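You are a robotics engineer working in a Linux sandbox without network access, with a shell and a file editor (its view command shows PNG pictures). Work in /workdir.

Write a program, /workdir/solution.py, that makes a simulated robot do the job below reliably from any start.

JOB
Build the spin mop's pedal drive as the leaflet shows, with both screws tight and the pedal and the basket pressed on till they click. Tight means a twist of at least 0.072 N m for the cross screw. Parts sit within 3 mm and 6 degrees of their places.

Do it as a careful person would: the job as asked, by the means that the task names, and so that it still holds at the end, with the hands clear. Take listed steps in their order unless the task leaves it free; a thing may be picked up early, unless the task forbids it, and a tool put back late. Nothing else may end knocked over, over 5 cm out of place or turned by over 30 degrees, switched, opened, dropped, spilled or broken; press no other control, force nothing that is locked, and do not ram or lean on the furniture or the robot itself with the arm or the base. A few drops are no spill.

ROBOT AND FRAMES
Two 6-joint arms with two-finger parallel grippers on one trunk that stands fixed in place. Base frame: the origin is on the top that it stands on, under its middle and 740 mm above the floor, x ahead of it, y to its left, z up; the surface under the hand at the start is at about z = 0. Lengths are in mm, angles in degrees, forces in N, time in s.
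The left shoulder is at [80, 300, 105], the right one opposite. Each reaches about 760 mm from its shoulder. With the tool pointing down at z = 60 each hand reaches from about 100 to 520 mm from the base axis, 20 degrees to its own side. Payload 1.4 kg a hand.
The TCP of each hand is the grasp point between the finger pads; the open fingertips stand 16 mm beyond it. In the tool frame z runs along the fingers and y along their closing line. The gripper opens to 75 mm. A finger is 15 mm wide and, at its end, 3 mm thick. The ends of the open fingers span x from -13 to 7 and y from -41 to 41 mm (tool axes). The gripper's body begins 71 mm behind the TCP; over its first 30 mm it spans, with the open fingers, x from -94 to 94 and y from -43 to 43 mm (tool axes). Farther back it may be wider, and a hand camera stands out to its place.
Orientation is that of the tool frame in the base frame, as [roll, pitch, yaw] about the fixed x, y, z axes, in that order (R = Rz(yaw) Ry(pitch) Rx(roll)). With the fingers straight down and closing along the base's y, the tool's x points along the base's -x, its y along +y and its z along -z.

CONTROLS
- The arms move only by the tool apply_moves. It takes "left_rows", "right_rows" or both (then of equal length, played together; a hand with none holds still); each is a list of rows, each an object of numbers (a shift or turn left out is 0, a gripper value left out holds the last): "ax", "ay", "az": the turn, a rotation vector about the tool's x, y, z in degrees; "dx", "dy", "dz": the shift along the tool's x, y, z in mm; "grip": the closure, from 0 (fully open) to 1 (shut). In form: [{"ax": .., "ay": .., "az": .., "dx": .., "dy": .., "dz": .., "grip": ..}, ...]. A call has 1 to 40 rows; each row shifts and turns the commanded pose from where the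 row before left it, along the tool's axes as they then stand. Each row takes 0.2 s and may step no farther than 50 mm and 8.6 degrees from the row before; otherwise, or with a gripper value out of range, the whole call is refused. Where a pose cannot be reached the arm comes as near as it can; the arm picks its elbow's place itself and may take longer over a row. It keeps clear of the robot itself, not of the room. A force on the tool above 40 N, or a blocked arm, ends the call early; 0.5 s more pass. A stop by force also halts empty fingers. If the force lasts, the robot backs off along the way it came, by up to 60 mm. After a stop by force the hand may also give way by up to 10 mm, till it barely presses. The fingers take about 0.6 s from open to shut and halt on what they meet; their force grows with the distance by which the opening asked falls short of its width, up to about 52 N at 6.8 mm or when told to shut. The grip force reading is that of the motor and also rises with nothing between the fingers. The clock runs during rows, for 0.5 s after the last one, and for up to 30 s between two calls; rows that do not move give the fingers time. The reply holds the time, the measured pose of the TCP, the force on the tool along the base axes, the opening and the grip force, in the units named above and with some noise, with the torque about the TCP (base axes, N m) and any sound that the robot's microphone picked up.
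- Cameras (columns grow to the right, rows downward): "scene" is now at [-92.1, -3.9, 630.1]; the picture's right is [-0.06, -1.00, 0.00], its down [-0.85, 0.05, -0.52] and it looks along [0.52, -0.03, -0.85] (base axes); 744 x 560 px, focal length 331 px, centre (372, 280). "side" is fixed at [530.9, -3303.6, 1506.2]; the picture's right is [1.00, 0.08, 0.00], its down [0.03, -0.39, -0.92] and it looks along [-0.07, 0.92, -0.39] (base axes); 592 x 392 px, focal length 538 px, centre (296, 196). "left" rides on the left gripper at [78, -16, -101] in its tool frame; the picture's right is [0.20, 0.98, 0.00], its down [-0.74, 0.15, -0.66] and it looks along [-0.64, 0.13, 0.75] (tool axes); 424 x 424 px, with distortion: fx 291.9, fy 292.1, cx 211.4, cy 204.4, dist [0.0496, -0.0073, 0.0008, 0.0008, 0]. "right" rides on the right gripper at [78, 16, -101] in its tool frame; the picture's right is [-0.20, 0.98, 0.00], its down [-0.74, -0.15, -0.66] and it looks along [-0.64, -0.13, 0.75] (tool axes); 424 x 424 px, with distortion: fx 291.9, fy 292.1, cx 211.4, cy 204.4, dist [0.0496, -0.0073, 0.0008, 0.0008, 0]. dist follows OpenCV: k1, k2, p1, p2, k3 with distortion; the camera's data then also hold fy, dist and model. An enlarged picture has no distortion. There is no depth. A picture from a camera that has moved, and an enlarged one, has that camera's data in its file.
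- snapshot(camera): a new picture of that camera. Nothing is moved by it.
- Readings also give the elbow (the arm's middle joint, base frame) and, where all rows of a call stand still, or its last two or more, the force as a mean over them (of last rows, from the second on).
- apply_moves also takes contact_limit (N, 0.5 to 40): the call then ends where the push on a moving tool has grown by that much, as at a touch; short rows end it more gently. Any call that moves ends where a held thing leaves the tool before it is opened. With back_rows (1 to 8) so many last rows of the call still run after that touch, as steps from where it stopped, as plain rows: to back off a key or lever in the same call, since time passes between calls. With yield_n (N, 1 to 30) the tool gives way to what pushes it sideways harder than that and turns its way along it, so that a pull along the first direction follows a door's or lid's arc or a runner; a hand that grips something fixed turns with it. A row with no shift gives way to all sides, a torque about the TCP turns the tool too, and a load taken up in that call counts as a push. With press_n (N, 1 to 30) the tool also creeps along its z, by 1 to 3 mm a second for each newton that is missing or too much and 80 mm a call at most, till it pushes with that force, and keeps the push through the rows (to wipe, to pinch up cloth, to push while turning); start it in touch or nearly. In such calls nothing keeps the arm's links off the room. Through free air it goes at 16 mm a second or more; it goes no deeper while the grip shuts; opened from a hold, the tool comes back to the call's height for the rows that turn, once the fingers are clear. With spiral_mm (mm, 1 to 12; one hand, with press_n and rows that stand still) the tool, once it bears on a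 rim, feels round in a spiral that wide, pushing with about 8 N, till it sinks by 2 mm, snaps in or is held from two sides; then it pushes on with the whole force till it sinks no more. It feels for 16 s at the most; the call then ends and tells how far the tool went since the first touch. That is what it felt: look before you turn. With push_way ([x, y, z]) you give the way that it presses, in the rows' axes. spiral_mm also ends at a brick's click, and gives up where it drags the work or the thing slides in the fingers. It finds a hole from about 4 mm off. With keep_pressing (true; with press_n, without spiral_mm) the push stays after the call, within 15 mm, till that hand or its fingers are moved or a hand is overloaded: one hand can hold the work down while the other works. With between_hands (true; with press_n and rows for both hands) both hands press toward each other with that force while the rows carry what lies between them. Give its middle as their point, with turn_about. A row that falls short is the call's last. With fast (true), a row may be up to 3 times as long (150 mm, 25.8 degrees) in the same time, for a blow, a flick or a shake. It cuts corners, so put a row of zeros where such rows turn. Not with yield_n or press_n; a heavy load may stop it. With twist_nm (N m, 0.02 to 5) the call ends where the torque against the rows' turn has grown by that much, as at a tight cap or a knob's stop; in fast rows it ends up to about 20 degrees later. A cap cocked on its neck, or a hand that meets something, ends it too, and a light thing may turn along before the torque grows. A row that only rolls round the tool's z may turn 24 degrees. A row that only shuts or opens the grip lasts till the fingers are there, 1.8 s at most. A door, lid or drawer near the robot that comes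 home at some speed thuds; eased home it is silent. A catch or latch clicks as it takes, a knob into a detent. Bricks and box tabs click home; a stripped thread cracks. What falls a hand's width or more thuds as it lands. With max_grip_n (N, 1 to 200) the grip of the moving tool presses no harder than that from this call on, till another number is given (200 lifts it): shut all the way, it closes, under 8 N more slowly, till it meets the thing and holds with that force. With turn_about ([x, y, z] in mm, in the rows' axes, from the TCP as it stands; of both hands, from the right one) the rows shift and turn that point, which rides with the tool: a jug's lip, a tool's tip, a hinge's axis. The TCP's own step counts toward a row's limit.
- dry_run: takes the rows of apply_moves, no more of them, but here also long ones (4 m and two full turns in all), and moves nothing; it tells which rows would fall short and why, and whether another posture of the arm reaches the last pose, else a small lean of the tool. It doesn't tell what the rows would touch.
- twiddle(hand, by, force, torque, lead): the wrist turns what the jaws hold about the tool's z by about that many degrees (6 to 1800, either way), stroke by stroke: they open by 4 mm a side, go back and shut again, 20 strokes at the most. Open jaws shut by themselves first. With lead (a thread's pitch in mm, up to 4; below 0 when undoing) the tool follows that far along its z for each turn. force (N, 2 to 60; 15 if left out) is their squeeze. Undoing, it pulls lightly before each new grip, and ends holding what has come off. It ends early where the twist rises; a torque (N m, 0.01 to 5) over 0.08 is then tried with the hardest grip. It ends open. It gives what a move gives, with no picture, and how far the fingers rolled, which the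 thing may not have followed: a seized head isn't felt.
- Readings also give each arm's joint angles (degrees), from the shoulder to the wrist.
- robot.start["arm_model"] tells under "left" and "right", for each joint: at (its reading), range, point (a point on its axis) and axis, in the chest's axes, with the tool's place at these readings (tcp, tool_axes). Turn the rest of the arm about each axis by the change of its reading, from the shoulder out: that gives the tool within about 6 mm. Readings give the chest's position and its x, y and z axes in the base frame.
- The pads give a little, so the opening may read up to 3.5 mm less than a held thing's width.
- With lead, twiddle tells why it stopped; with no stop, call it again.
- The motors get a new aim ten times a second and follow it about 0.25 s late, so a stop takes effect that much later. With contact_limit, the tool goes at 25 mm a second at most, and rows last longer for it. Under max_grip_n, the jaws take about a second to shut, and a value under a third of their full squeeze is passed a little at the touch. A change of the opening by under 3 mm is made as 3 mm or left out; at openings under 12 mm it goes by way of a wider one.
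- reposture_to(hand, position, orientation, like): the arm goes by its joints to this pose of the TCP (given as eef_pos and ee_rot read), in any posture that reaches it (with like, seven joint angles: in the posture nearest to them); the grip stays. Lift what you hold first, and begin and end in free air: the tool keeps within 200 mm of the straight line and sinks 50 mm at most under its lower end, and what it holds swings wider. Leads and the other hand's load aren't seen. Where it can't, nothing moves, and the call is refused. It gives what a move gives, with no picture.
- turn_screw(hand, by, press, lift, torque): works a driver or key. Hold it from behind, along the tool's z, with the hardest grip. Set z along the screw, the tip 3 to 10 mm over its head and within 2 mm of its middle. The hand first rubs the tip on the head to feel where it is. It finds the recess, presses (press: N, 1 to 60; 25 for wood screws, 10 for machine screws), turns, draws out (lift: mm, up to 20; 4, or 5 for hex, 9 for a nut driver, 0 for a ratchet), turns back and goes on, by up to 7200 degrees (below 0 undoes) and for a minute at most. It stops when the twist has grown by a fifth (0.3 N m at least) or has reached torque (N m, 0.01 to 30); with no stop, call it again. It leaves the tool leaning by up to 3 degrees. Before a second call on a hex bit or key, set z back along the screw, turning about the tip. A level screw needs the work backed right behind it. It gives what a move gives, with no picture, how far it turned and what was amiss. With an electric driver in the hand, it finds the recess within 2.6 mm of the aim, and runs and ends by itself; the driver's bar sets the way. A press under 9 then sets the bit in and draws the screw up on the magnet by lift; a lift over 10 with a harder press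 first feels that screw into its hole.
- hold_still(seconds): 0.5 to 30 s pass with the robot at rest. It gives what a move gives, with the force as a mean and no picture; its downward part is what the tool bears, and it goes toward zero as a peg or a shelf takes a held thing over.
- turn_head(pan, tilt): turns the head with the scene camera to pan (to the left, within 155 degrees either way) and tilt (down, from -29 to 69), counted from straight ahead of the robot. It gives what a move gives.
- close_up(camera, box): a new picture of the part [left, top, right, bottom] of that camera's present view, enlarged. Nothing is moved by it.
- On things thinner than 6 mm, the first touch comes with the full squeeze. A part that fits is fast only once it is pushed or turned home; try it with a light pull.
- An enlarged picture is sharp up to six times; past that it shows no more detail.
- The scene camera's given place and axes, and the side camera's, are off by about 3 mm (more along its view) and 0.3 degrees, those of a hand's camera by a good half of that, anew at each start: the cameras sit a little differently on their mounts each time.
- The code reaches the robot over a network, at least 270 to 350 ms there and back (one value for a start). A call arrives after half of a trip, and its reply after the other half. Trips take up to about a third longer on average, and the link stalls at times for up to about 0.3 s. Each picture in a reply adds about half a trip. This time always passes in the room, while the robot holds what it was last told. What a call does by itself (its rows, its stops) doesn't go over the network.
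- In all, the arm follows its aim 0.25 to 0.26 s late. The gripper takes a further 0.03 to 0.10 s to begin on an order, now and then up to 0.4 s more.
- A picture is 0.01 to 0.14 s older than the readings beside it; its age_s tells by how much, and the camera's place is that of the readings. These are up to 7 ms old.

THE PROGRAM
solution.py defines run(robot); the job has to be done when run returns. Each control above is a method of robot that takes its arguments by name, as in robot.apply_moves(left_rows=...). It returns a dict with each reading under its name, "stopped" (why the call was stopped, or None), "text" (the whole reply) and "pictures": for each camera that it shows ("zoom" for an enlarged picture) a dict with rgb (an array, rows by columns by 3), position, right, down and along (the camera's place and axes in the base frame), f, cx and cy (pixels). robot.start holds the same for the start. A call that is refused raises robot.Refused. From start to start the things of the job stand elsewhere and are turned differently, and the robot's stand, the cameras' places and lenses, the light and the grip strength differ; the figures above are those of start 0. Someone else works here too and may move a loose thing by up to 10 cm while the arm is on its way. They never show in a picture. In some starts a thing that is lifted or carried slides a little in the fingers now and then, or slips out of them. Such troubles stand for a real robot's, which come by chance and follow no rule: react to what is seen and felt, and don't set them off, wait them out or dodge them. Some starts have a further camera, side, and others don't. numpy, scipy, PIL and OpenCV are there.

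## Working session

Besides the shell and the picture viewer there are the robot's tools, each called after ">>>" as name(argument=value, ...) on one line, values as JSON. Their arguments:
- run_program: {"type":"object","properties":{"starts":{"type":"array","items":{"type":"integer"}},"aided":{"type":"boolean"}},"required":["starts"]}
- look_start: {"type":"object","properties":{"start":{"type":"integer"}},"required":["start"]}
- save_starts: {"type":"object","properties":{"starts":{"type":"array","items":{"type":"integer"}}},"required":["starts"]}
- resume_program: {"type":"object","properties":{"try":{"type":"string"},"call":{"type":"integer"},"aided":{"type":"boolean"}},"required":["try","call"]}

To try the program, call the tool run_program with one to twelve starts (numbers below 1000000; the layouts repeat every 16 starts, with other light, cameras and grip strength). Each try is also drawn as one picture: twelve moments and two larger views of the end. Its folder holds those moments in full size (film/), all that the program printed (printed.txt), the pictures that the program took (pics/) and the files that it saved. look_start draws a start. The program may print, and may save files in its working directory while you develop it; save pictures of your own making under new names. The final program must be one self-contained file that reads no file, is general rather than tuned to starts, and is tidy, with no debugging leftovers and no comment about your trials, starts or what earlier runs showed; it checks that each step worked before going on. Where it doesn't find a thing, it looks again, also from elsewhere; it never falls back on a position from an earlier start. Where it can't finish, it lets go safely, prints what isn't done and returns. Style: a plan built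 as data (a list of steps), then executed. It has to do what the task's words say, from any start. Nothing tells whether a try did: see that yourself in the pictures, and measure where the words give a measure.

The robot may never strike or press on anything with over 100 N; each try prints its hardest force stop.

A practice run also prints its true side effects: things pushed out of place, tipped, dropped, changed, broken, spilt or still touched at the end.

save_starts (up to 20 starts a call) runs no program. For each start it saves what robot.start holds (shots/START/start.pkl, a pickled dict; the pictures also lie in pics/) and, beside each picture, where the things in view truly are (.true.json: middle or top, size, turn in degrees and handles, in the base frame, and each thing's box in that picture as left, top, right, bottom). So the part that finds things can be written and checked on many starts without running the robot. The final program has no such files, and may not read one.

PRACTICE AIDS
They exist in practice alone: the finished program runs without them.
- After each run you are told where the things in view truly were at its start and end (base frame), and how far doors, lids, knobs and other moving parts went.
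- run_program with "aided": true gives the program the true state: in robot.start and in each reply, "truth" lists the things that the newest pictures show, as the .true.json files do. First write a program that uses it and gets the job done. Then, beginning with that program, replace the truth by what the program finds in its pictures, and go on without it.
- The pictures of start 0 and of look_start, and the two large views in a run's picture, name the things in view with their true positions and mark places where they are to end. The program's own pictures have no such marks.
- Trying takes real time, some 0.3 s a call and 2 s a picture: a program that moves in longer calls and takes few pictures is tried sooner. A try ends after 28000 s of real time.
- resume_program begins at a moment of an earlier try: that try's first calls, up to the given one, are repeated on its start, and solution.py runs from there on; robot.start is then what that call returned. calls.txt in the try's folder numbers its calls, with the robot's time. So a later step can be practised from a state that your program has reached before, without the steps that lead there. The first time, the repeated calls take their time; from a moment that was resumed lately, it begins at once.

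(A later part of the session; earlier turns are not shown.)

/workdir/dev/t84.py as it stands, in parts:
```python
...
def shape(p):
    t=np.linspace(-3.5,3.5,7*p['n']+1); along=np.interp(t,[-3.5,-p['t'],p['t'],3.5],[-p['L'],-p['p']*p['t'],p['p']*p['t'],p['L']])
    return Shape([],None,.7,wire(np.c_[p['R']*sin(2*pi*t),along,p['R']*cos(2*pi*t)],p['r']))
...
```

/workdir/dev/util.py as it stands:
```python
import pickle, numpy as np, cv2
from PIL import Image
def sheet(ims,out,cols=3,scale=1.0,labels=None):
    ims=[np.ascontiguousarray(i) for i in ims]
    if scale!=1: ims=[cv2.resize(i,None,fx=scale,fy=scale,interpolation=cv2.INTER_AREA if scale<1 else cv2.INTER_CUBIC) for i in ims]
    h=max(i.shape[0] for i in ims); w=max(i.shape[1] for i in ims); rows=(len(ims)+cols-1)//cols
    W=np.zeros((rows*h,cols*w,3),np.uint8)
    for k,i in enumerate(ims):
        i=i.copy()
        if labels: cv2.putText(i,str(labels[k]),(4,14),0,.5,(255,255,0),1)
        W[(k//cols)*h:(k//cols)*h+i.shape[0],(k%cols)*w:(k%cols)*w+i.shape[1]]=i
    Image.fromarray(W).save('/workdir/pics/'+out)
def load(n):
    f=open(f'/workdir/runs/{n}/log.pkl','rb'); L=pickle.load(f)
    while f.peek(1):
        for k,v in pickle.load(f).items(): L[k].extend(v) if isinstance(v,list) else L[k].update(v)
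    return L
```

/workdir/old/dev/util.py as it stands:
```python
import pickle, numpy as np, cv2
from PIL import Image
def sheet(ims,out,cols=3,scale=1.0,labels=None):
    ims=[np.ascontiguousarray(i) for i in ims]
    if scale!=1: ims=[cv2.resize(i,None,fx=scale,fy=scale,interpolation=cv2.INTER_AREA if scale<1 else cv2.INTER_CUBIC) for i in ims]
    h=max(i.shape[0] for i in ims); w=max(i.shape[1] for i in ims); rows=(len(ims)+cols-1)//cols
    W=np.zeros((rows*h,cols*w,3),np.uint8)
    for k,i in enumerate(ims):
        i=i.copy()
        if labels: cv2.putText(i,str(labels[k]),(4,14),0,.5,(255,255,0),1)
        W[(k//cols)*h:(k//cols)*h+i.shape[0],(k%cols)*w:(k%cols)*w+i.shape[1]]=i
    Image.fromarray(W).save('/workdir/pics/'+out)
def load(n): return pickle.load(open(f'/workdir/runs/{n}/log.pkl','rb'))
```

>>> run_program(starts=[100,101,102,103,104,105,106,107,108,109,110,111])

```text
start 100: the program ran to its end; ended at 2164 s after 1356 calls; force stops 0; side effects: none; picture: runs/052_start100/film.png
truly, at the start (base frame, mm): gear housing middle [462.0, -36.0, 18.0], turned 173.0 degrees; toothed bar middle [372.0, 206.0, 10.0], turned -66.0 degrees; yellow gear middle [181.0, -13.0, 15.0], turned 18.0 degrees; red spindle middle [290.0, -49.0, 32.0], turned 45.0 degrees; white gear middle [533.0, 252.0, 15.0], turned -88.0 degrees; gear cover middle [719.0, -23.0, 19.0], turned -133.0 degrees; spin basket middle [164.0, -140.0, 31.0], turned 0.0 degrees; pedal middle [333.0, -190.0, 8.0], turned -133.0 degrees; cross screwdriver middle [487.0, 118.0, 15.0], turned -165.0 degrees; screw block middle [167.0, 62.0, 6.0], turned -178.0 degrees; spring rest middle [594.0, -113.0, 5.0], turned -178.0 degrees; leaflet middle [668.0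, -250.0, 133.0], turned -178.0 degrees
truly, at the end (base frame, mm): gear housing middle [275.0, 162.0, 18.0], turned 39.0 degrees; toothed bar middle [244.0, 119.0, 15.0], turned 39.0 degrees; white gear middle [231.0, 166.0, 20.0], turned -110.0 degrees; gear cover middle [257.0, 184.0, 32.0], turned 38.0 degrees; spin basket middle [302.0, 223.0, 84.0], turned 80.0 degrees; pedal middle [271.0, 86.0, 23.0], turned 39.0 degrees; screw block middle [167.0, 62.0, 6.0], turned -178.0 degrees; cross screwdriver middle [476.0, 129.0, 15.0], turned -164.0 degrees; leaflet middle [668.0, -250.0, 133.0], turned -178.0 degrees; spring rest middle [594.0, -113.0, 5.0], turned -178.0 degrees
Done: set the housing down within easy reach.
Trying to lay the toothed bar in its channel: the bar is not seen in its place.
Done: lay the toothed bar in its channel.
Done: lay the spring behind the bar.
Done: put the yellow gear on the middle pin.
Done: put the red spindle on the end pin.
Done: put the white gear on the first pin.
Done: put the cover on.
Trying to stand screw 1 in its hole: the screw 1 does not go into its place.
Done: stand screw 1 in its hole.
Done: stand screw 2 in its hole.
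Trying to run screw 1 down: the right hand has no free way.
Done: run screw 1 down.
Done: run screw 2 down.
Done: tighten screw 1.
Done: tighten screw 2.
Done: put the screwdriver back.
Done: press the pedal on till it clicks.
Done: press the basket on till it clicks.

start 101: the program ran to its end; ended at 993 s after 711 calls; force stops 0; side effects: none; picture: runs/052_start101/film.png
truly, at the start (base frame, mm): gear housing middle [368.0, -69.0, 18.0], turned -92.0 degrees; toothed bar middle [165.0, 105.0, 10.0], turned -20.0 degrees; return spring middle [398.0, 95.0, 12.0], turned 73.0 degrees; yellow gear middle [152.0, -128.0, 15.0], turned -73.0 degrees; red spindle middle [443.0, -341.0, 32.0], turned -27.0 degrees; white gear middle [290.0, 126.0, 15.0], turned 27.0 degrees; gear cover middle [244.0, 297.0, 19.0], turned 30.0 degrees; cross screw middle [556.0, -143.0, 3.0], turned 24.0 degrees; spin basket middle [274.0, -474.0, 31.0], turned -160.0 degrees; pedal middle [642.0, -212.0, 8.0], turned 172.0 degrees; screw block middle [273.0, -338.0, 6.0], turned -89.0 degrees; spring rest middle [398.0, 93.0, 5.0], turned -107.0 degrees; leaflet middle [610.0, 168.0, 133.0], turned -89.0 degrees; cross screwdriver middle [227.0, -86.0, 15.0], turned -92.0 degrees
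truly, at the end (base frame, mm): gear housing middle [381.0, -58.0, 18.0], turned -1.0 degrees; toothed bar middle [331.0, -73.0, 15.0], turned -1.0 degrees; yellow gear middle [398.0, -28.0, 20.0], turned -61.0 degrees; red spindle middle [441.0, -28.0, 37.0], turned 24.0 degrees; white gear middle [351.0, -27.0, 20.0], turned 8.0 degrees; gear cover middle [382.0, -28.0, 32.0], turned -1.0 degrees; cross screw middle [608.0, -141.0, 3.0], turned -104.0 degrees; spin basket middle [274.0, -474.0, 31.0], turned -160.0 degrees; pedal middle [642.0, -212.0, 8.0], turned 172.0 degrees; screw block middle [273.0, -338.0, 6.0], turned -89.0 degrees; cross screwdriver middle [227.0, -86.0, 15.0], turned -92.0 degrees; spring rest middle [398.0, 94.0, 5.0], turned -107.0 degrees; leaflet middle [610.0, 168.0, 133.0], turned -89.0 degrees
Done: set the housing down within easy reach.
Done: lay the toothed bar in its channel.
Done: lay the spring behind the bar.
Done: put the yellow gear on the middle pin.
Done: put the red spindle on the end pin.
Done: put the white gear on the first pin.
Trying to put the cover on: the cover is not seen in its place.
Done: put the cover on.
Done: stand screw 1 in its hole.
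Trying to stand screw 2 in its hole: the fingers missed the screw 2.
Trying to stand screw 2 in its hole: the screw 2 is not where it was seen.
Trying to stand screw 2 in its hole: no hand can bring the screw 2 to its place.
Trying to stand screw 2 in its hole: no hand can bring the screw 2 to its place.
Trying to stand screw 2 in its hole: no hand can bring the screw 2 to its place.
Trying to stand screw 2 in its hole: no hand can bring the screw 2 to its place.
Trying to stand screw 2 in its hole: no hand can bring the screw 2 to its place.
Trying to stand screw 2 in its hole: no hand can bring the screw 2 to its place.
Giving up: 8 attempts have failed.
Not done: stand screw 2 in its hole; run screw 1 down; run screw 2 down; tighten screw 1; tighten screw 2; put the screwdriver back; press the pedal on till it clicks; press the basket on till it clicks.

start 102: the program ran to its end; ended at 1929 s after 1225 calls; force stops 0; side effects: none; picture: runs/052_start102/film.png
truly, at the start (base frame, mm): gear housing middle [352.0, -212.0, 18.0], turned -111.0 degrees; toothed bar middle [316.0, -6.0, 10.0], turned 42.0 degrees; return spring middle [421.0, -4.0, 12.0], turned 79.0 degrees; yellow gear middle [70.0, -436.0, 15.0], turned 136.0 degrees; red spindle middle [584.0, -381.0, 32.0], turned -43.0 degrees; white gear middle [160.0, 74.0, 15.0], turned 80.0 degrees; gear cover middle [370.0, 179.0, 19.0], turned 86.0 degrees; spin basket middle [341.0, -558.0, 31.0], turned -66.0 degrees; pedal middle [599.0, -289.0, 8.0], turned 104.0 degrees; screw block middle [220.0, -473.0, 6.0], turned -90.0 degrees; cross screwdriver middle [176.0, -185.0, 15.0], turned -74.0 degrees; spring rest middle [421.0, -5.0, 5.0], turned -101.0 degrees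; leaflet middle [589.0, 11.0, 133.0], turned -90.0 degrees
truly, at the end (base frame, mm): gear housing middle [328.0, -170.0, 18.0], turned -142.0 degrees; toothed bar middle [358.0, -129.0, 15.0], turned -142.0 degrees; gear cover middle [346.0, -192.0, 32.0], turned -142.0 degrees; spin basket middle [300.0, -231.0, 84.0], turned 44.0 degrees; pedal middle [332.0, -96.0, 23.0], turned 39.0 degrees; cross screwdriver middle [169.0, -193.0, 15.0], turned -76.0 degrees; screw block middle [220.0, -473.0, 6.0], turned -90.0 degrees; spring rest middle [421.0, -4.0, 5.0], turned -101.0 degrees; leaflet middle [589.0, 11.0, 133.0], turned -90.0 degrees
Done: set the housing down within easy reach.
Done: lay the toothed bar in its channel.
Done: lay the spring behind the bar.
Done: put the yellow gear on the middle pin.
Done: put the red spindle on the end pin.
Done: put the white gear on the first pin.
Trying to put the cover on: the cover is not seen in its place.
Done: put the cover on.
Done: stand screw 1 in its hole.
Done: stand screw 2 in its hole.
Done: run screw 1 down.
Done: run screw 2 down.
Done: tighten screw 1.
Done: tighten screw 2.
Done: put the screwdriver back.
Done: press the pedal on till it clicks.
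Done: press the basket on till it clicks.

start 103: the program ran to its end; ended at 2152 s after 1345 calls; force stops 0; side effects: none; picture: runs/052_start103/film.png
truly, at the start (base frame, mm): gear housing middle [406.0, -89.0, 18.0], turned 114.0 degrees; toothed bar middle [137.0, 98.0, 10.0], turned -109.0 degrees; return spring middle [458.0, 86.0, 12.0], turned 121.0 degrees; yellow gear middle [142.0, 6.0, 15.0], turned 127.0 degrees; red spindle middle [202.0, -227.0, 32.0], turned -136.0 degrees; white gear middle [335.0, 225.0, 15.0], turned 175.0 degrees; gear cover middle [280.0, 353.0, 19.0], turned 19.0 degrees; cross screw middle [361.0, -447.0, 3.0], turned -90.0 degrees; spin basket middle [369.0, -341.0, 31.0], turned -95.0 degrees; pedal middle [589.0, -246.0, 8.0], turned 121.0 degrees; screw block middle [258.0, -324.0, 6.0], turned -90.0 degrees; spring rest middle [459.0, 85.0, 5.0], turned -59.0 degrees; leaflet middle [625.0, 162.0, 133.0], turned -90.0 degrees; cross screwdriver middle [238.0, -59.0, 15.0], turned -90.0 degrees
truly, at the end (base frame, mm): gear housing middle [442.0, -151.0, 18.0], turned 76.0 degrees; white gear middle [404.0, -173.0, 20.0], turned 83.0 degrees; gear cover middle [414.0, -144.0, 32.0], turned 76.0 degrees; cross screw middle [429.0, -224.0, 34.0], turned 154.0 degrees; cross screw middle [363.0, -207.0, 34.0], turned 17.0 degrees; spin basket middle [426.0, -86.0, 84.0], turned -49.0 degrees; pedal middle [486.0, -213.0, 23.0], turned -104.0 degrees; screw block middle [258.0, -324.0, 6.0], turned -90.0 degrees; cross screwdriver middle [230.0, -69.0, 15.0], turned -90.0 degrees; spring rest middle [459.0, 85.0, 5.0], turned -59.0 degrees; leaflet middle [625.0, 162.0, 133.0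], turned -90.0 degrees
Done: set the housing down within easy reach.
Done: lay the toothed bar in its channel.
Done: lay the spring behind the bar.
Done: put the yellow gear on the middle pin.
Done: put the red spindle on the end pin.
Done: put the white gear on the first pin.
Done: put the cover on.
Done: stand screw 1 in its hole.
Done: stand screw 2 in its hole.
Trying to run screw 1 down: the fingers miss the head of screw 1.
Done: run screw 1 down.
Done: run screw 2 down.
Done: tighten screw 1.
Done: tighten screw 2.
Done: put the screwdriver back.
Trying to press the pedal on till it clicks: the right hand cannot reach that far.
Done: press the pedal on till it clicks.
Done: press the basket on till it clicks.

start 104: the program ran to its end; ended at 1620 s after 1038 calls; force stops 0; side effects: none; picture: runs/052_start104/film.png
truly, at the start (base frame, mm): gear housing middle [343.0, 15.0, 18.0], turned -87.0 degrees; toothed bar middle [265.0, 197.0, 10.0], turned -92.0 degrees; return spring middle [405.0, 155.0, 12.0], turned 124.0 degrees; yellow gear middle [534.0, -81.0, 15.0], turned 135.0 degrees; red spindle middle [384.0, -218.0, 32.0], turned 20.0 degrees; white gear middle [95.0, 139.0, 15.0], turned -52.0 degrees; gear cover middle [347.0, 357.0, 19.0], turned 161.0 degrees; cross screw middle [269.0, -157.0, 3.0], turned 44.0 degrees; cross screw middle [88.0, -92.0, 3.0], turned -96.0 degrees; spin basket middle [381.0, -374.0, 31.0], turned 92.0 degrees; pedal middle [344.0, -132.0, 8.0], turned 170.0 degrees; spring rest middle [406.0, 154.0, 5.0], turned -56.0 degrees; screw block middle [250.0, -269.0, 6.0], turned -89.0 degrees; leaflet middle [590.0, 202.0, 133.0], turned -86.0 degrees; cross screwdriver middle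 [217.0, -33.0, 15.0], turned -81.0 degrees
truly, at the end (base frame, mm): gear housing middle [309.0, 38.0, 18.0], turned -112.0 degrees; toothed bar middle [314.0, 89.0, 15.0], turned -112.0 degrees; return spring middle [382.0, 65.0, 11.0], turned 68.0 degrees; gear cover middle [336.0, 28.0, 32.0], turned -112.0 degrees; spin basket middle [315.0, -29.0, 84.0], turned 133.0 degrees; pedal middle [275.0, 105.0, 23.0], turned -112.0 degrees; screw block middle [250.0, -269.0, 6.0], turned -89.0 degrees; spring rest middle [404.0, 156.0, 5.0], turned -56.0 degrees; cross screwdriver middle [207.0, -41.0, 15.0], turned -81.0 degrees; leaflet middle [590.0, 202.0, 133.0], turned -86.0 degrees
Done: set the housing down within easy reach.
Done: lay the toothed bar in its channel.
Done: lay the spring behind the bar.
Done: put the yellow gear on the middle pin.
Done: put the red spindle on the end pin.
Done: put the white gear on the first pin.
Trying to put the cover on: the cover is not where it was seen.
Done: put the cover on.
Done: stand screw 1 in its hole.
Done: stand screw 2 in its hole.
Done: run screw 1 down.
Done: run screw 2 down.
Done: tighten screw 1.
Done: tighten screw 2.
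Done: put the screwdriver back.
Done: press the pedal on till it clicks.
Done: press the basket on till it clicks.

start 105: the program ran to its end; ended at 1780 s after 1101 calls; force stops 0; side effects: none; picture: runs/052_start105/film.png
truly, at the start (base frame, mm): gear housing middle [382.0, -54.0, 18.0], turned 180.0 degrees; toothed bar middle [210.0, 332.0, 10.0], turned 41.0 degrees; return spring middle [436.0, 106.0, 12.0], turned 105.0 degrees; yellow gear middle [435.0, -287.0, 15.0], turned 35.0 degrees; red spindle middle [483.0, -423.0, 32.0], turned -163.0 degrees; white gear middle [166.0, 174.0, 15.0], turned 169.0 degrees; gear cover middle [331.0, 136.0, 19.0], turned 106.0 degrees; cross screw middle [385.0, -395.0, 3.0], turned 0.0 degrees; spin basket middle [595.0, -317.0, 31.0], turned -26.0 degrees; pedal middle [569.0, -187.0, 8.0], turned -51.0 degrees; screw block middle [292.0, -321.0, 6.0], turned -83.0 degrees; leaflet middle [569.0, 229.0, 133.0], turned -86.0 degrees; spring rest middle [436.0, 104.0, 5.0], turned -75.0 degrees; cross screwdriver middle [224.0, -23.0, 15.0], turned -92.0 degrees
truly, at the end (base frame, mm): gear housing middle [346.0, -83.0, 18.0], turned -20.0 degrees; toothed bar middle [294.0, -80.0, 15.0], turned -20.0 degrees; gear cover middle [355.0, -56.0, 32.0], turned -20.0 degrees; spin basket middle [412.0, -75.0, 84.0], turned 20.0 degrees; pedal middle [279.0, -120.0, 23.0], turned 160.0 degrees; screw block middle [292.0, -321.0, 6.0], turned -83.0 degrees; spring rest middle [436.0, 104.0, 5.0], turned -75.0 degrees; leaflet middle [569.0, 229.0, 133.0], turned -86.0 degrees; cross screwdriver middle [209.0, -22.0, 15.0], turned -91.0 degrees
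Done: set the housing down within easy reach.
Done: lay the toothed bar in its channel.
Done: lay the spring behind the bar.
Done: put the yellow gear on the middle pin.
Done: put the red spindle on the end pin.
Done: put the white gear on the first pin.
Done: put the cover on.
Done: stand screw 1 in its hole.
Done: stand screw 2 in its hole.
Done: run screw 1 down.
Done: run screw 2 down.
Done: tighten screw 1.
Done: tighten screw 2.
Done: put the screwdriver back.
Done: press the pedal on till it clicks.
Done: press the basket on till it clicks.

start 106: the program ran to its end; ended at 1872 s after 1148 calls; force stops 0; side effects: none; picture: runs/052_start106/film.png
truly, at the start (base frame, mm): gear housing middle [384.0, -29.0, 18.0], turned -83.0 degrees; toothed bar middle [359.0, 160.0, 10.0], turned -84.0 degrees; return spring middle [475.0, 109.0, 12.0], turned 122.0 degrees; yellow gear middle [381.0, -234.0, 15.0], turned -135.0 degrees; red spindle middle [590.0, -182.0, 32.0], turned 126.0 degrees; white gear middle [191.0, 132.0, 15.0], turned -117.0 degrees; gear cover middle [403.0, 326.0, 19.0], turned -92.0 degrees; spin basket middle [433.0, -422.0, 31.0], turned -51.0 degrees; pedal middle [101.0, -138.0, 8.0], turned 67.0 degrees; screw block middle [268.0, -318.0, 6.0], turned -89.0 degrees; spring rest middle [476.0, 108.0, 5.0], turned -58.0 degrees; leaflet middle [622.0, 176.0, 133.0], turned -91.0 degrees; cross screwdriver middle [246.0, -75.0, 15.0], turned -100.0 degrees
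truly, at the end (base frame, mm): gear housing middle [352.0, -132.0, 18.0], turned -50.0 degrees; toothed bar middle [309.0, -103.0, 15.0], turned -50.0 degrees; yellow gear middle [387.0, -126.0, 20.0], turned -109.0 degrees; red spindle middle [414.0, -158.0, 37.0], turned 89.0 degrees; white gear middle [356.0, -89.0, 20.0], turned -169.0 degrees; gear cover middle [374.0, -113.0, 32.0], turned -51.0 degrees; cross screw middle [301.0, -79.0, 34.0], turned 176.0 degrees; cross screw middle [353.0, -35.0, 34.0], turned 125.0 degrees; spin basket middle [465.0, -420.0, 31.0], turned -58.0 degrees; pedal middle [101.0, -138.0, 8.0], turned 67.0 degrees; screw block middle [268.0, -318.0, 6.0], turned -89.0 degrees; cross screwdriver middle [239.0, -70.0, 13.0], turned -97.0 degrees; spring rest middle [476.0, 108.0, 5.0], turned -58.0 degrees; leaflet middle [622.0, 176.0, 133.0], turned -91.0 degrees
Done: set the housing down within easy reach.
Done: lay the toothed bar in its channel.
Done: lay the spring behind the bar.
Done: put the yellow gear on the middle pin.
Done: put the red spindle on the end pin.
Done: put the white gear on the first pin.
Done: put the cover on.
Done: stand screw 1 in its hole.
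Done: stand screw 2 in its hole.
Done: run screw 1 down.
Done: run screw 2 down.
Trying to tighten screw 1: the screwdriver has slipped from the fingers.
Giving up: the screwdriver is nowhere to be seen.
Not done: tighten screw 1; tighten screw 2; put the screwdriver back; press the pedal on till it clicks; press the basket on till it clicks.

start 107: the program ran to its end; ended at 766 s after 514 calls; force stops 0; side effects: none; picture: runs/052_start107/film.png
truly, at the start (base frame, mm): gear housing middle [374.0, -174.0, 18.0], turned 92.0 degrees; toothed bar middle [431.0, 74.0, 10.0], turned -135.0 degrees; return spring middle [332.0, 31.0, 12.0], turned 74.0 degrees; yellow gear middle [137.0, -436.0, 15.0], turned 102.0 degrees; red spindle middle [343.0, -308.0, 32.0], turned -48.0 degrees; white gear middle [125.0, 34.0, 15.0], turned 15.0 degrees; gear cover middle [381.0, 247.0, 19.0], turned 118.0 degrees; spin basket middle [442.0, -438.0, 31.0], turned 150.0 degrees; pedal middle [232.0, -281.0, 8.0], turned -96.0 degrees; cross screwdriver middle [194.0, -128.0, 15.0], turned -81.0 degrees; spring rest middle [332.0, 29.0, 5.0], turned -106.0 degrees; leaflet middle [623.0, 62.0, 133.0], turned -89.0 degrees
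truly, at the end (base frame, mm): gear housing middle [215.0, 113.0, 18.0], turned -104.0 degrees; toothed bar middle [213.0, 165.0, 15.0], turned -104.0 degrees; red spindle middle [230.0, 47.0, 37.0], turned 70.0 degrees; gear cover middle [242.0, 105.0, 32.0], turned -104.0 degrees; cross screw middle [522.0, -220.0, 3.0], turned 118.0 degrees; spin basket middle [442.0, -438.0, 31.0], turned 150.0 degrees; pedal middle [232.0, -281.0, 8.0], turned -96.0 degrees; screw block middle [269.0, -432.0, 6.0], turned -89.0 degrees; cross screwdriver middle [194.0, -128.0, 15.0], turned -81.0 degrees; spring rest middle [332.0, 29.0, 5.0], turned -106.0 degrees; leaflet middle [623.0, 62.0, 133.0], turned -89.0 degrees
Done: set the housing down within easy reach.
Done: lay the toothed bar in its channel.
Done: lay the spring behind the bar.
Done: put the yellow gear on the middle pin.
Done: put the red spindle on the end pin.
Done: put the white gear on the first pin.
Done: put the cover on.
Trying to stand screw 1 in its hole: the fingers missed the screw 1.
Trying to stand screw 1 in its hole: the screw 1 is not where it was seen.
Trying to stand screw 1 in its hole: no hand can bring the screw 1 to its place.
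Trying to stand screw 1 in its hole: no hand can bring the screw 1 to its place.
Trying to stand screw 1 in its hole: no hand can bring the screw 1 to its place.
Trying to stand screw 1 in its hole: no hand can bring the screw 1 to its place.
Trying to stand screw 1 in its hole: no hand can bring the screw 1 to its place.
Trying to stand screw 1 in its hole: no hand can bring the screw 1 to its place.
Giving up: 8 attempts have failed.
Not done: stand screw 1 in its hole; stand screw 2 in its hole; run screw 1 down; run screw 2 down; tighten screw 1; tighten screw 2; put the screwdriver back; press the pedal on till it clicks; press the basket on till it clicks.

start 108: the program ran to its end; ended at 2173 s after 1391 calls; force stops 0; side effects: none; picture: runs/052_start108/film.png
truly, at the start (base frame, mm): gear housing middle [358.0, 29.0, 18.0], turned -86.0 degrees; toothed bar middle [249.0, 243.0, 10.0], turned 94.0 degrees; return spring middle [440.0, 186.0, 12.0], turned 101.0 degrees; yellow gear middle [195.0, -133.0, 15.0], turned -118.0 degrees; red spindle middle [544.0, -51.0, 32.0], turned -176.0 degrees; white gear middle [408.0, 284.0, 15.0], turned -100.0 degrees; gear cover middle [238.0, 367.0, 19.0], turned -149.0 degrees; spin basket middle [396.0, -319.0, 31.0], turned -170.0 degrees; pedal middle [378.0, -183.0, 8.0], turned 46.0 degrees; spring rest middle [441.0, 185.0, 5.0], turned -79.0 degrees; leaflet middle [614.0, 235.0, 133.0], turned -95.0 degrees; screw block middle [211.0, -231.0, 6.0], turned -95.0 degrees; cross screwdriver middle [173.0, 28.0, 15.0], turned -99.0 degrees
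truly, at the end (base frame, mm): gear housing middle [363.0, -27.0, 18.0], turned 25.0 degrees; toothed bar middle [324.0, -62.0, 15.0], turned 25.0 degrees; return spring middle [292.0, 3.0, 11.0], turned 25.0 degrees; red spindle middle [404.0, 26.0, 37.0], turned -169.0 degrees; white gear middle [322.0, -12.0, 20.0], turned -156.0 degrees; gear cover middle [350.0, -1.0, 32.0], turned 25.0 degrees; spin basket middle [404.0, 26.0, 84.0], turned -169.0 degrees; pedal middle [341.0, -100.0, 23.0], turned 24.0 degrees; screw block middle [211.0, -231.0, 6.0], turned -95.0 degrees; spring rest middle [441.0, 185.0, 5.0], turned -79.0 degrees; cross screwdriver middle [189.0, 38.0, 15.0], turned -101.0 degrees; leaflet middle [614.0, 235.0, 133.0], turned -95.0 degrees
Done: set the housing down within easy reach.
Done: lay the toothed bar in its channel.
Done: lay the spring behind the bar.
Done: put the yellow gear on the middle pin.
Done: put the red spindle on the end pin.
Trying to put the white gear on the first pin: the housing is not where it was seen.
Done: put the white gear on the first pin.
Done: put the cover on.
Trying to stand screw 1 in its hole: the fingers missed the screw 1.
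Trying to stand screw 1 in its hole: the screw 1 is not where it was seen.
Trying to stand screw 1 in its hole: the screw 1 is not where it was seen.
Done: stand screw 1 in its hole.
Done: stand screw 2 in its hole.
Done: run screw 1 down.
Done: run screw 2 down.
Done: tighten screw 1.
Done: tighten screw 2.
Done: put the screwdriver back.
Done: press the pedal on till it clicks.
Done: press the basket on till it clicks.

start 109: the program ran to its end; ended at 2061 s after 1342 calls; force stops 0; side effects: none; picture: runs/052_start109/film.png
truly, at the start (base frame, mm): gear housing middle [346.0, -95.0, 18.0], turned -97.0 degrees; toothed bar middle [165.0, 82.0, 10.0], turned -36.0 degrees; return spring middle [371.0, 47.0, 12.0], turned 71.0 degrees; yellow gear middle [147.0, -49.0, 15.0], turned 52.0 degrees; red spindle middle [374.0, -245.0, 32.0], turned 134.0 degrees; white gear middle [340.0, 140.0, 15.0], turned -64.0 degrees; gear cover middle [305.0, 329.0, 19.0], turned -78.0 degrees; spin basket middle [465.0, -452.0, 31.0], turned -111.0 degrees; pedal middle [447.0, -220.0, 8.0], turned -107.0 degrees; screw block middle [215.0, -351.0, 6.0], turned -97.0 degrees; spring rest middle [371.0, 46.0, 5.0], turned -109.0 degrees; cross screwdriver middle [226.0, -85.0, 15.0], turned -97.0 degrees; leaflet middle [616.0, 74.0, 133.0], turned -99.0 degrees
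truly, at the end (base frame, mm): gear housing middle [351.0, -83.0, 18.0], turned -34.0 degrees; toothed bar middle [302.0, -66.0, 15.0], turned -34.0 degrees; yellow gear middle [382.0, -67.0, 20.0], turned -12.0 degrees; red spindle middle [417.0, -91.0, 37.0], turned 133.0 degrees; white gear middle [342.0, -41.0, 20.0], turned -117.0 degrees; gear cover middle [367.0, -58.0, 32.0], turned -34.0 degrees; spin basket middle [417.0, -91.0, 84.0], turned -46.0 degrees; pedal middle [278.0, -101.0, 23.0], turned 145.0 degrees; screw block middle [215.0, -351.0, 6.0], turned -97.0 degrees; cross screwdriver middle [203.0, -91.0, 15.0], turned -97.0 degrees; spring rest middle [371.0, 46.0, 5.0], turned -109.0 degrees; leaflet middle [616.0, 74.0, 133.0], turned -99.0 degrees
Done: set the housing down within easy reach.
Done: lay the toothed bar in its channel.
Done: lay the spring behind the bar.
Done: put the yellow gear on the middle pin.
Done: put the red spindle on the end pin.
Done: put the white gear on the first pin.
Done: put the cover on.
Done: stand screw 1 in its hole.
Done: stand screw 2 in its hole.
Done: run screw 1 down.
Done: run screw 2 down.
Done: tighten screw 1.
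Done: tighten screw 2.
Done: put the screwdriver back.
Trying to press the pedal on till it clicks: the pedal does not go into its place.
Done: press the pedal on till it clicks.
Trying to press the basket on till it clicks: the right arm was stopped: stopped in row 7 (right hand): the held thing left the tool; the commanded pose is now the measured one.
Done: press the basket on till it clicks.

start 110: the program ran to its end; ended at 2033 s after 1312 calls; force stops 0; side effects: none; picture: runs/052_start110/film.png
truly, at the start (base frame, mm): gear housing middle [354.0, 35.0, 18.0], turned 3.0 degrees; toothed bar middle [229.0, 306.0, 10.0], turned -112.0 degrees; return spring middle [304.0, 192.0, 12.0], turned 79.0 degrees; yellow gear middle [209.0, -7.0, 15.0], turned -106.0 degrees; red spindle middle [513.0, -169.0, 32.0], turned 100.0 degrees; white gear middle [243.0, 481.0, 15.0], turned 66.0 degrees; gear cover middle [382.0, 422.0, 19.0], turned -86.0 degrees; cross screw middle [245.0, -260.0, 3.0], turned -25.0 degrees; spin basket middle [373.0, -177.0, 31.0], turned 86.0 degrees; pedal middle [103.0, -150.0, 8.0], turned 93.0 degrees; spring rest middle [304.0, 191.0, 5.0], turned -101.0 degrees; leaflet middle [569.0, 382.0, 133.0], turned -90.0 degrees; screw block middle [243.0, -142.0, 6.0], turned -88.0 degrees; cross screwdriver middle [177.0, 150.0, 15.0], turned -80.0 degrees
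truly, at the end (base frame, mm): gear housing middle [298.0, 35.0, 18.0], turned -83.0 degrees; toothed bar middle [278.0, 83.0, 15.0], turned -82.0 degrees; gear cover middle [326.0, 38.0, 32.0], turned -83.0 degrees; spin basket middle [336.0, -20.0, 84.0], turned 98.0 degrees; pedal middle [236.0, 77.0, 23.0], turned 98.0 degrees; spring rest middle [304.0, 192.0, 5.0], turned -100.0 degrees; screw block middle [243.0, -142.0, 6.0], turned -88.0 degrees; cross screwdriver middle [174.0, 135.0, 15.0], turned -82.0 degrees; leaflet middle [570.0, 382.0, 133.0], turned -90.0 degrees
Done: set the housing down within easy reach.
Done: lay the toothed bar in its channel.
Done: lay the spring behind the bar.
Done: put the yellow gear on the middle pin.
Done: put the red spindle on the end pin.
Done: put the white gear on the first pin.
Trying to put the cover on: the cover is not seen in its place.
Done: put the cover on.
Done: stand screw 1 in its hole.
Trying to stand screw 2 in its hole: the fingers missed the screw 2.
Done: stand screw 2 in its hole.
Done: run screw 1 down.
Trying to run screw 2 down: the fingers miss the head of screw 2.
Done: run screw 2 down.
Done: tighten screw 1.
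Done: tighten screw 2.
Done: put the screwdriver back.
Done: press the pedal on till it clicks.
Done: press the basket on till it clicks.

start 111: the program ran to its end; ended at 2094 s after 1284 calls; force stops 0; side effects: none; picture: runs/052_start111/film.png
truly, at the start (base frame, mm): gear housing middle [352.0, -5.0, 18.0], turned 175.0 degrees; toothed bar middle [174.0, 185.0, 10.0], turned 80.0 degrees; return spring middle [435.0, 130.0, 12.0], turned 80.0 degrees; yellow gear middle [243.0, -141.0, 15.0], turned -86.0 degrees; red spindle middle [26.0, -110.0, 32.0], turned -6.0 degrees; white gear middle [172.0, 260.0, 15.0], turned 8.0 degrees; gear cover middle [393.0, 282.0, 19.0], turned -120.0 degrees; spin basket middle [460.0, -262.0, 31.0], turned 120.0 degrees; pedal middle [322.0, -181.0, 8.0], turned -162.0 degrees; spring rest middle [435.0, 129.0, 5.0], turned -100.0 degrees; leaflet middle [577.0, 159.0, 133.0], turned -97.0 degrees; screw block middle [156.0, -280.0, 6.0], turned -97.0 degrees; cross screwdriver middle [120.0, 0.0, 15.0], turned -87.0 degrees
truly, at the end (base frame, mm): gear housing middle [324.0, -40.0, 18.0], turned -1.0 degrees; toothed bar middle [273.0, -53.0, 15.0], turned -1.0 degrees; gear cover middle [326.0, -11.0, 32.0], turned -2.0 degrees; spin basket middle [385.0, -10.0, 84.0], turned 156.0 degrees; pedal middle [272.0, -96.0, 23.0], turned 179.0 degrees; screw block middle [156.0, -280.0, 6.0], turned -97.0 degrees; spring rest middle [435.0, 129.0, 5.0], turned -100.0 degrees; leaflet middle [577.0, 159.0, 133.0], turned -97.0 degrees; cross screwdriver middle [121.0, -13.0, 15.0], turned -87.0 degrees
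Done: set the housing down within easy reach.
Trying to lay the toothed bar in its channel: the bar is not where it was seen.
Trying to lay the toothed bar in its channel: the bar does not go into its place.
Done: lay the toothed bar in its channel.
Done: lay the spring behind the bar.
Done: put the yellow gear on the middle pin.
Done: put the red spindle on the end pin.
Done: put the white gear on the first pin.
Done: put the cover on.
Done: stand screw 1 in its hole.
Done: stand screw 2 in its hole.
Done: run screw 1 down.
Done: run screw 2 down.
Done: tighten screw 1.
Done: tighten screw 2.
Done: put the screwdriver back.
Done: press the pedal on till it clicks.
Done: press the basket on till it clicks.
```

```bash
cd /workdir && ls runs/052_start101 runs/052_start101/pics | head -20 && ls runs/052_start101/pics | wc -l && sed -n 395,420p runs/052_start107/calls.txt | cut -c1-260; cat runs/052_start107/pics/$(ls runs/052_start107/pics | grep json | tail -1)
```

```text
runs/052_start101:
calls.txt
film
film.png
pics
printed.txt
solution.py

runs/052_start101/pics:
000_left.json
000_left.png
000_right.json
000_right.png
000_scene.json
000_scene.png
000_side.json
000_side.png
008_zoom.json
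008_zoom.png
009_zoom.json
432
395 576.5 s close_up
396 577.1 s dry_run
397 582.5 s apply_moves
398 582.8 s close_up
399 583.3 s close_up
400 586.2 s apply_moves
401 588.4 s apply_moves
402 590.6 s apply_moves
403 592.8 s apply_moves
404 595.0 s apply_moves
405 597.2 s apply_moves
406 598.6 s apply_moves
407 600.0 s apply_moves
408 601.4 s apply_moves
409 604.2 s apply_moves
410 605.6 s apply_moves
411 607.0 s apply_moves
412 608.4 s apply_moves
413 609.8 s apply_moves
414 610.8 s apply_moves
415 612.3 s apply_moves
416 613.6 s apply_moves
417 615.6 s apply_moves
418 616.7 s reposture_to
419 617.0 s dry_run
420 621.8 s apply_moves
{"position": [133.8, 28.5, 186.0], "right": [-0.2271, 0.9708, -0.0777], "down": [0.6281, 0.207, 0.7501], "along": [0.7443, 0.1216, -0.6567], "f": 330.6, "cx": 189.0, "cy": 226.6, "age_s": 0.036}
```

View /workdir/runs/052_start107/film.png

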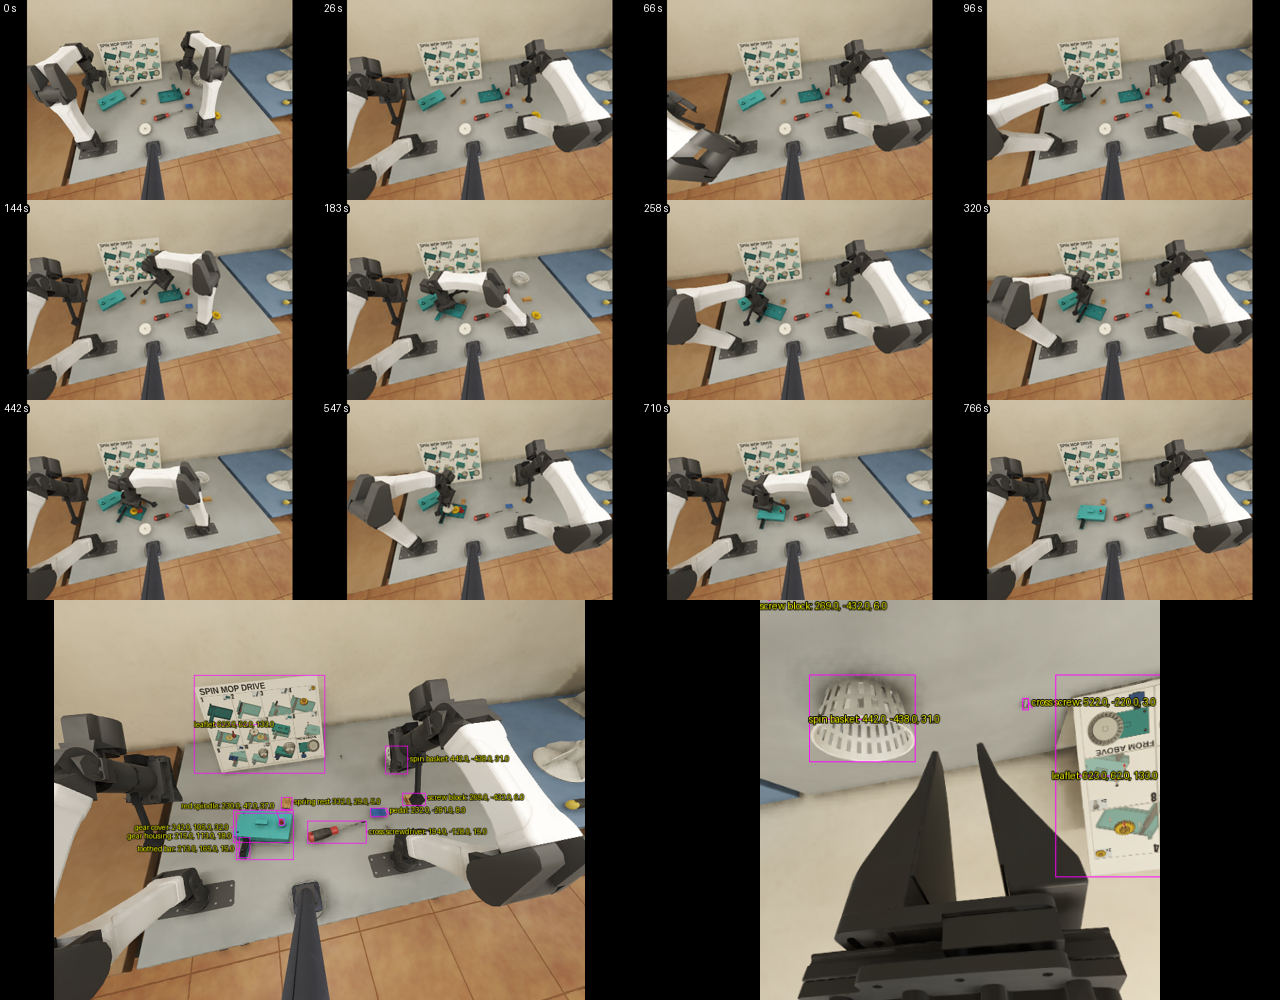

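```bash
cd /workdir/dev && cat > w.py <<'E'
"""w.py run a-b | n1 n2.. : raw pictures of a clean run by call number; w.py run -c a b : compact call list"""
import sys,glob,json,cv2,numpy as np,os
from PIL import Image
sys.path.insert(0,'/workdir/dev')
from util import sheet
def calls(run): return [(int(l.split()[0]),float(l.split()[1]),' '.join(l.split()[3:])) for l in open(f'/workdir/runs/{run}/calls.txt') if l[0].isdigit()]
def pics(run):
    cs=[n for n,t,c in calls(run) if c.startswith('close_up')]
    fs=sorted(glob.glob(f'/workdir/runs/{run}/pics/*zoom.png'),key=lambda f:int(os.path.basename(f).split('_')[0]))
    return cs,fs
if __name__=='__main__':
    run=sys.argv[1]; cs,fs=pics(run); print(len(cs),len(fs))
    m=dict(zip(cs,fs))
    if sys.argv[2]=='-c':
        out=[]
        for n,t,c in calls(run):
            if int(sys.argv[3])<=n<=int(sys.argv[4]):
                if n in m: j=json.load(open(m[n][:-3]+'json')); out.append('\n%d %.0fs P%s f%.0f'%(n,t,np.round(j['position']).astype(int).tolist(),j['f']))
                else: out.append(c[0] if c.split()[0]==c else c)
        print(' '.join(out))
    else:
        ns=[]
        for a in sys.argv[2:]:
            ns+=[n for n in cs if int(a.split('-')[0])<=n<=int(a.split('-')[-1])]
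        ims=[np.array(Image.open(m[n]).convert('RGB')) for n in ns]
        s=424 if len(ims)<=6 else 300
        ims=[cv2.resize(im,(int(im.shape[1]*s/im.shape[0]),s),interpolation=cv2.INTER_AREA) for im in ims]
        ims=[im[:,(im.shape[1]-s)//2:][:,:s].copy() for im in ims]
        sheet(ims,'a.png',3 if s==424 else 4,1,[str(n) for n in ns])
E
python w.py 052_start107 -c 440 520; ls ../runs/052_start107/pics | tail -8; ls ../runs/052_start108/pics | wc -l; grep -c close_up ../runs/052_start108/calls.txt
```

```text
148 148
a a h r a r d a 
448 663s P[181, -368, 175] f1388 
449 664s P[181, -368, 175] f818 h r a d a 
455 675s P[-90, -13, 633] f584 
456 675s P[-90, -13, 633] f584 
457 676s P[-90, -13, 633] f584 
458 676s P[-90, -13, 633] f584 
459 676s P[-90, -13, 633] f1699 
460 677s P[-90, -13, 633] f1751 
461 678s P[-90, -13, 633] f1695 
462 679s P[-90, -13, 633] f1751 
463 679s P[-90, -13, 633] f1750 
464 680s P[-90, -13, 633] f1750 h r d a 
469 693s P[215, 10, 174] f304 a 
471 696s P[219, 18, 146] f299 a a a a a a a a a a a 
483 714s P[194, 10, 165] f299 h h h r d a r d a 
493 735s P[132, 30, 192] f346 a 
495 738s P[139, 30, 164] f322 a a a a a a a a a a a a a 
509 758s P[134, 28, 186] f331 h h r d a
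532_zoom.json
532_zoom.png
542_zoom.json
542_zoom.png
544_zoom.json
544_zoom.png
559_zoom.json
559_zoom.png
742
368
```

```bash
cd /workdir/dev && python w.py 052_start107 -c 418 450; python w.py 052_start107 422-449 459-464
```

```text
148 148
r d a 
421 622s P[163, 210, 213] f363 d a r d a 
427 633s P[179, -368, 173] f1353 a 
429 636s P[180, -334, 149] f1712 a a a a a a a a a a a a h r a r d a 
448 663s P[181, -368, 175] f1388 
449 664s P[181, -368, 175] f818 h
148 148
```

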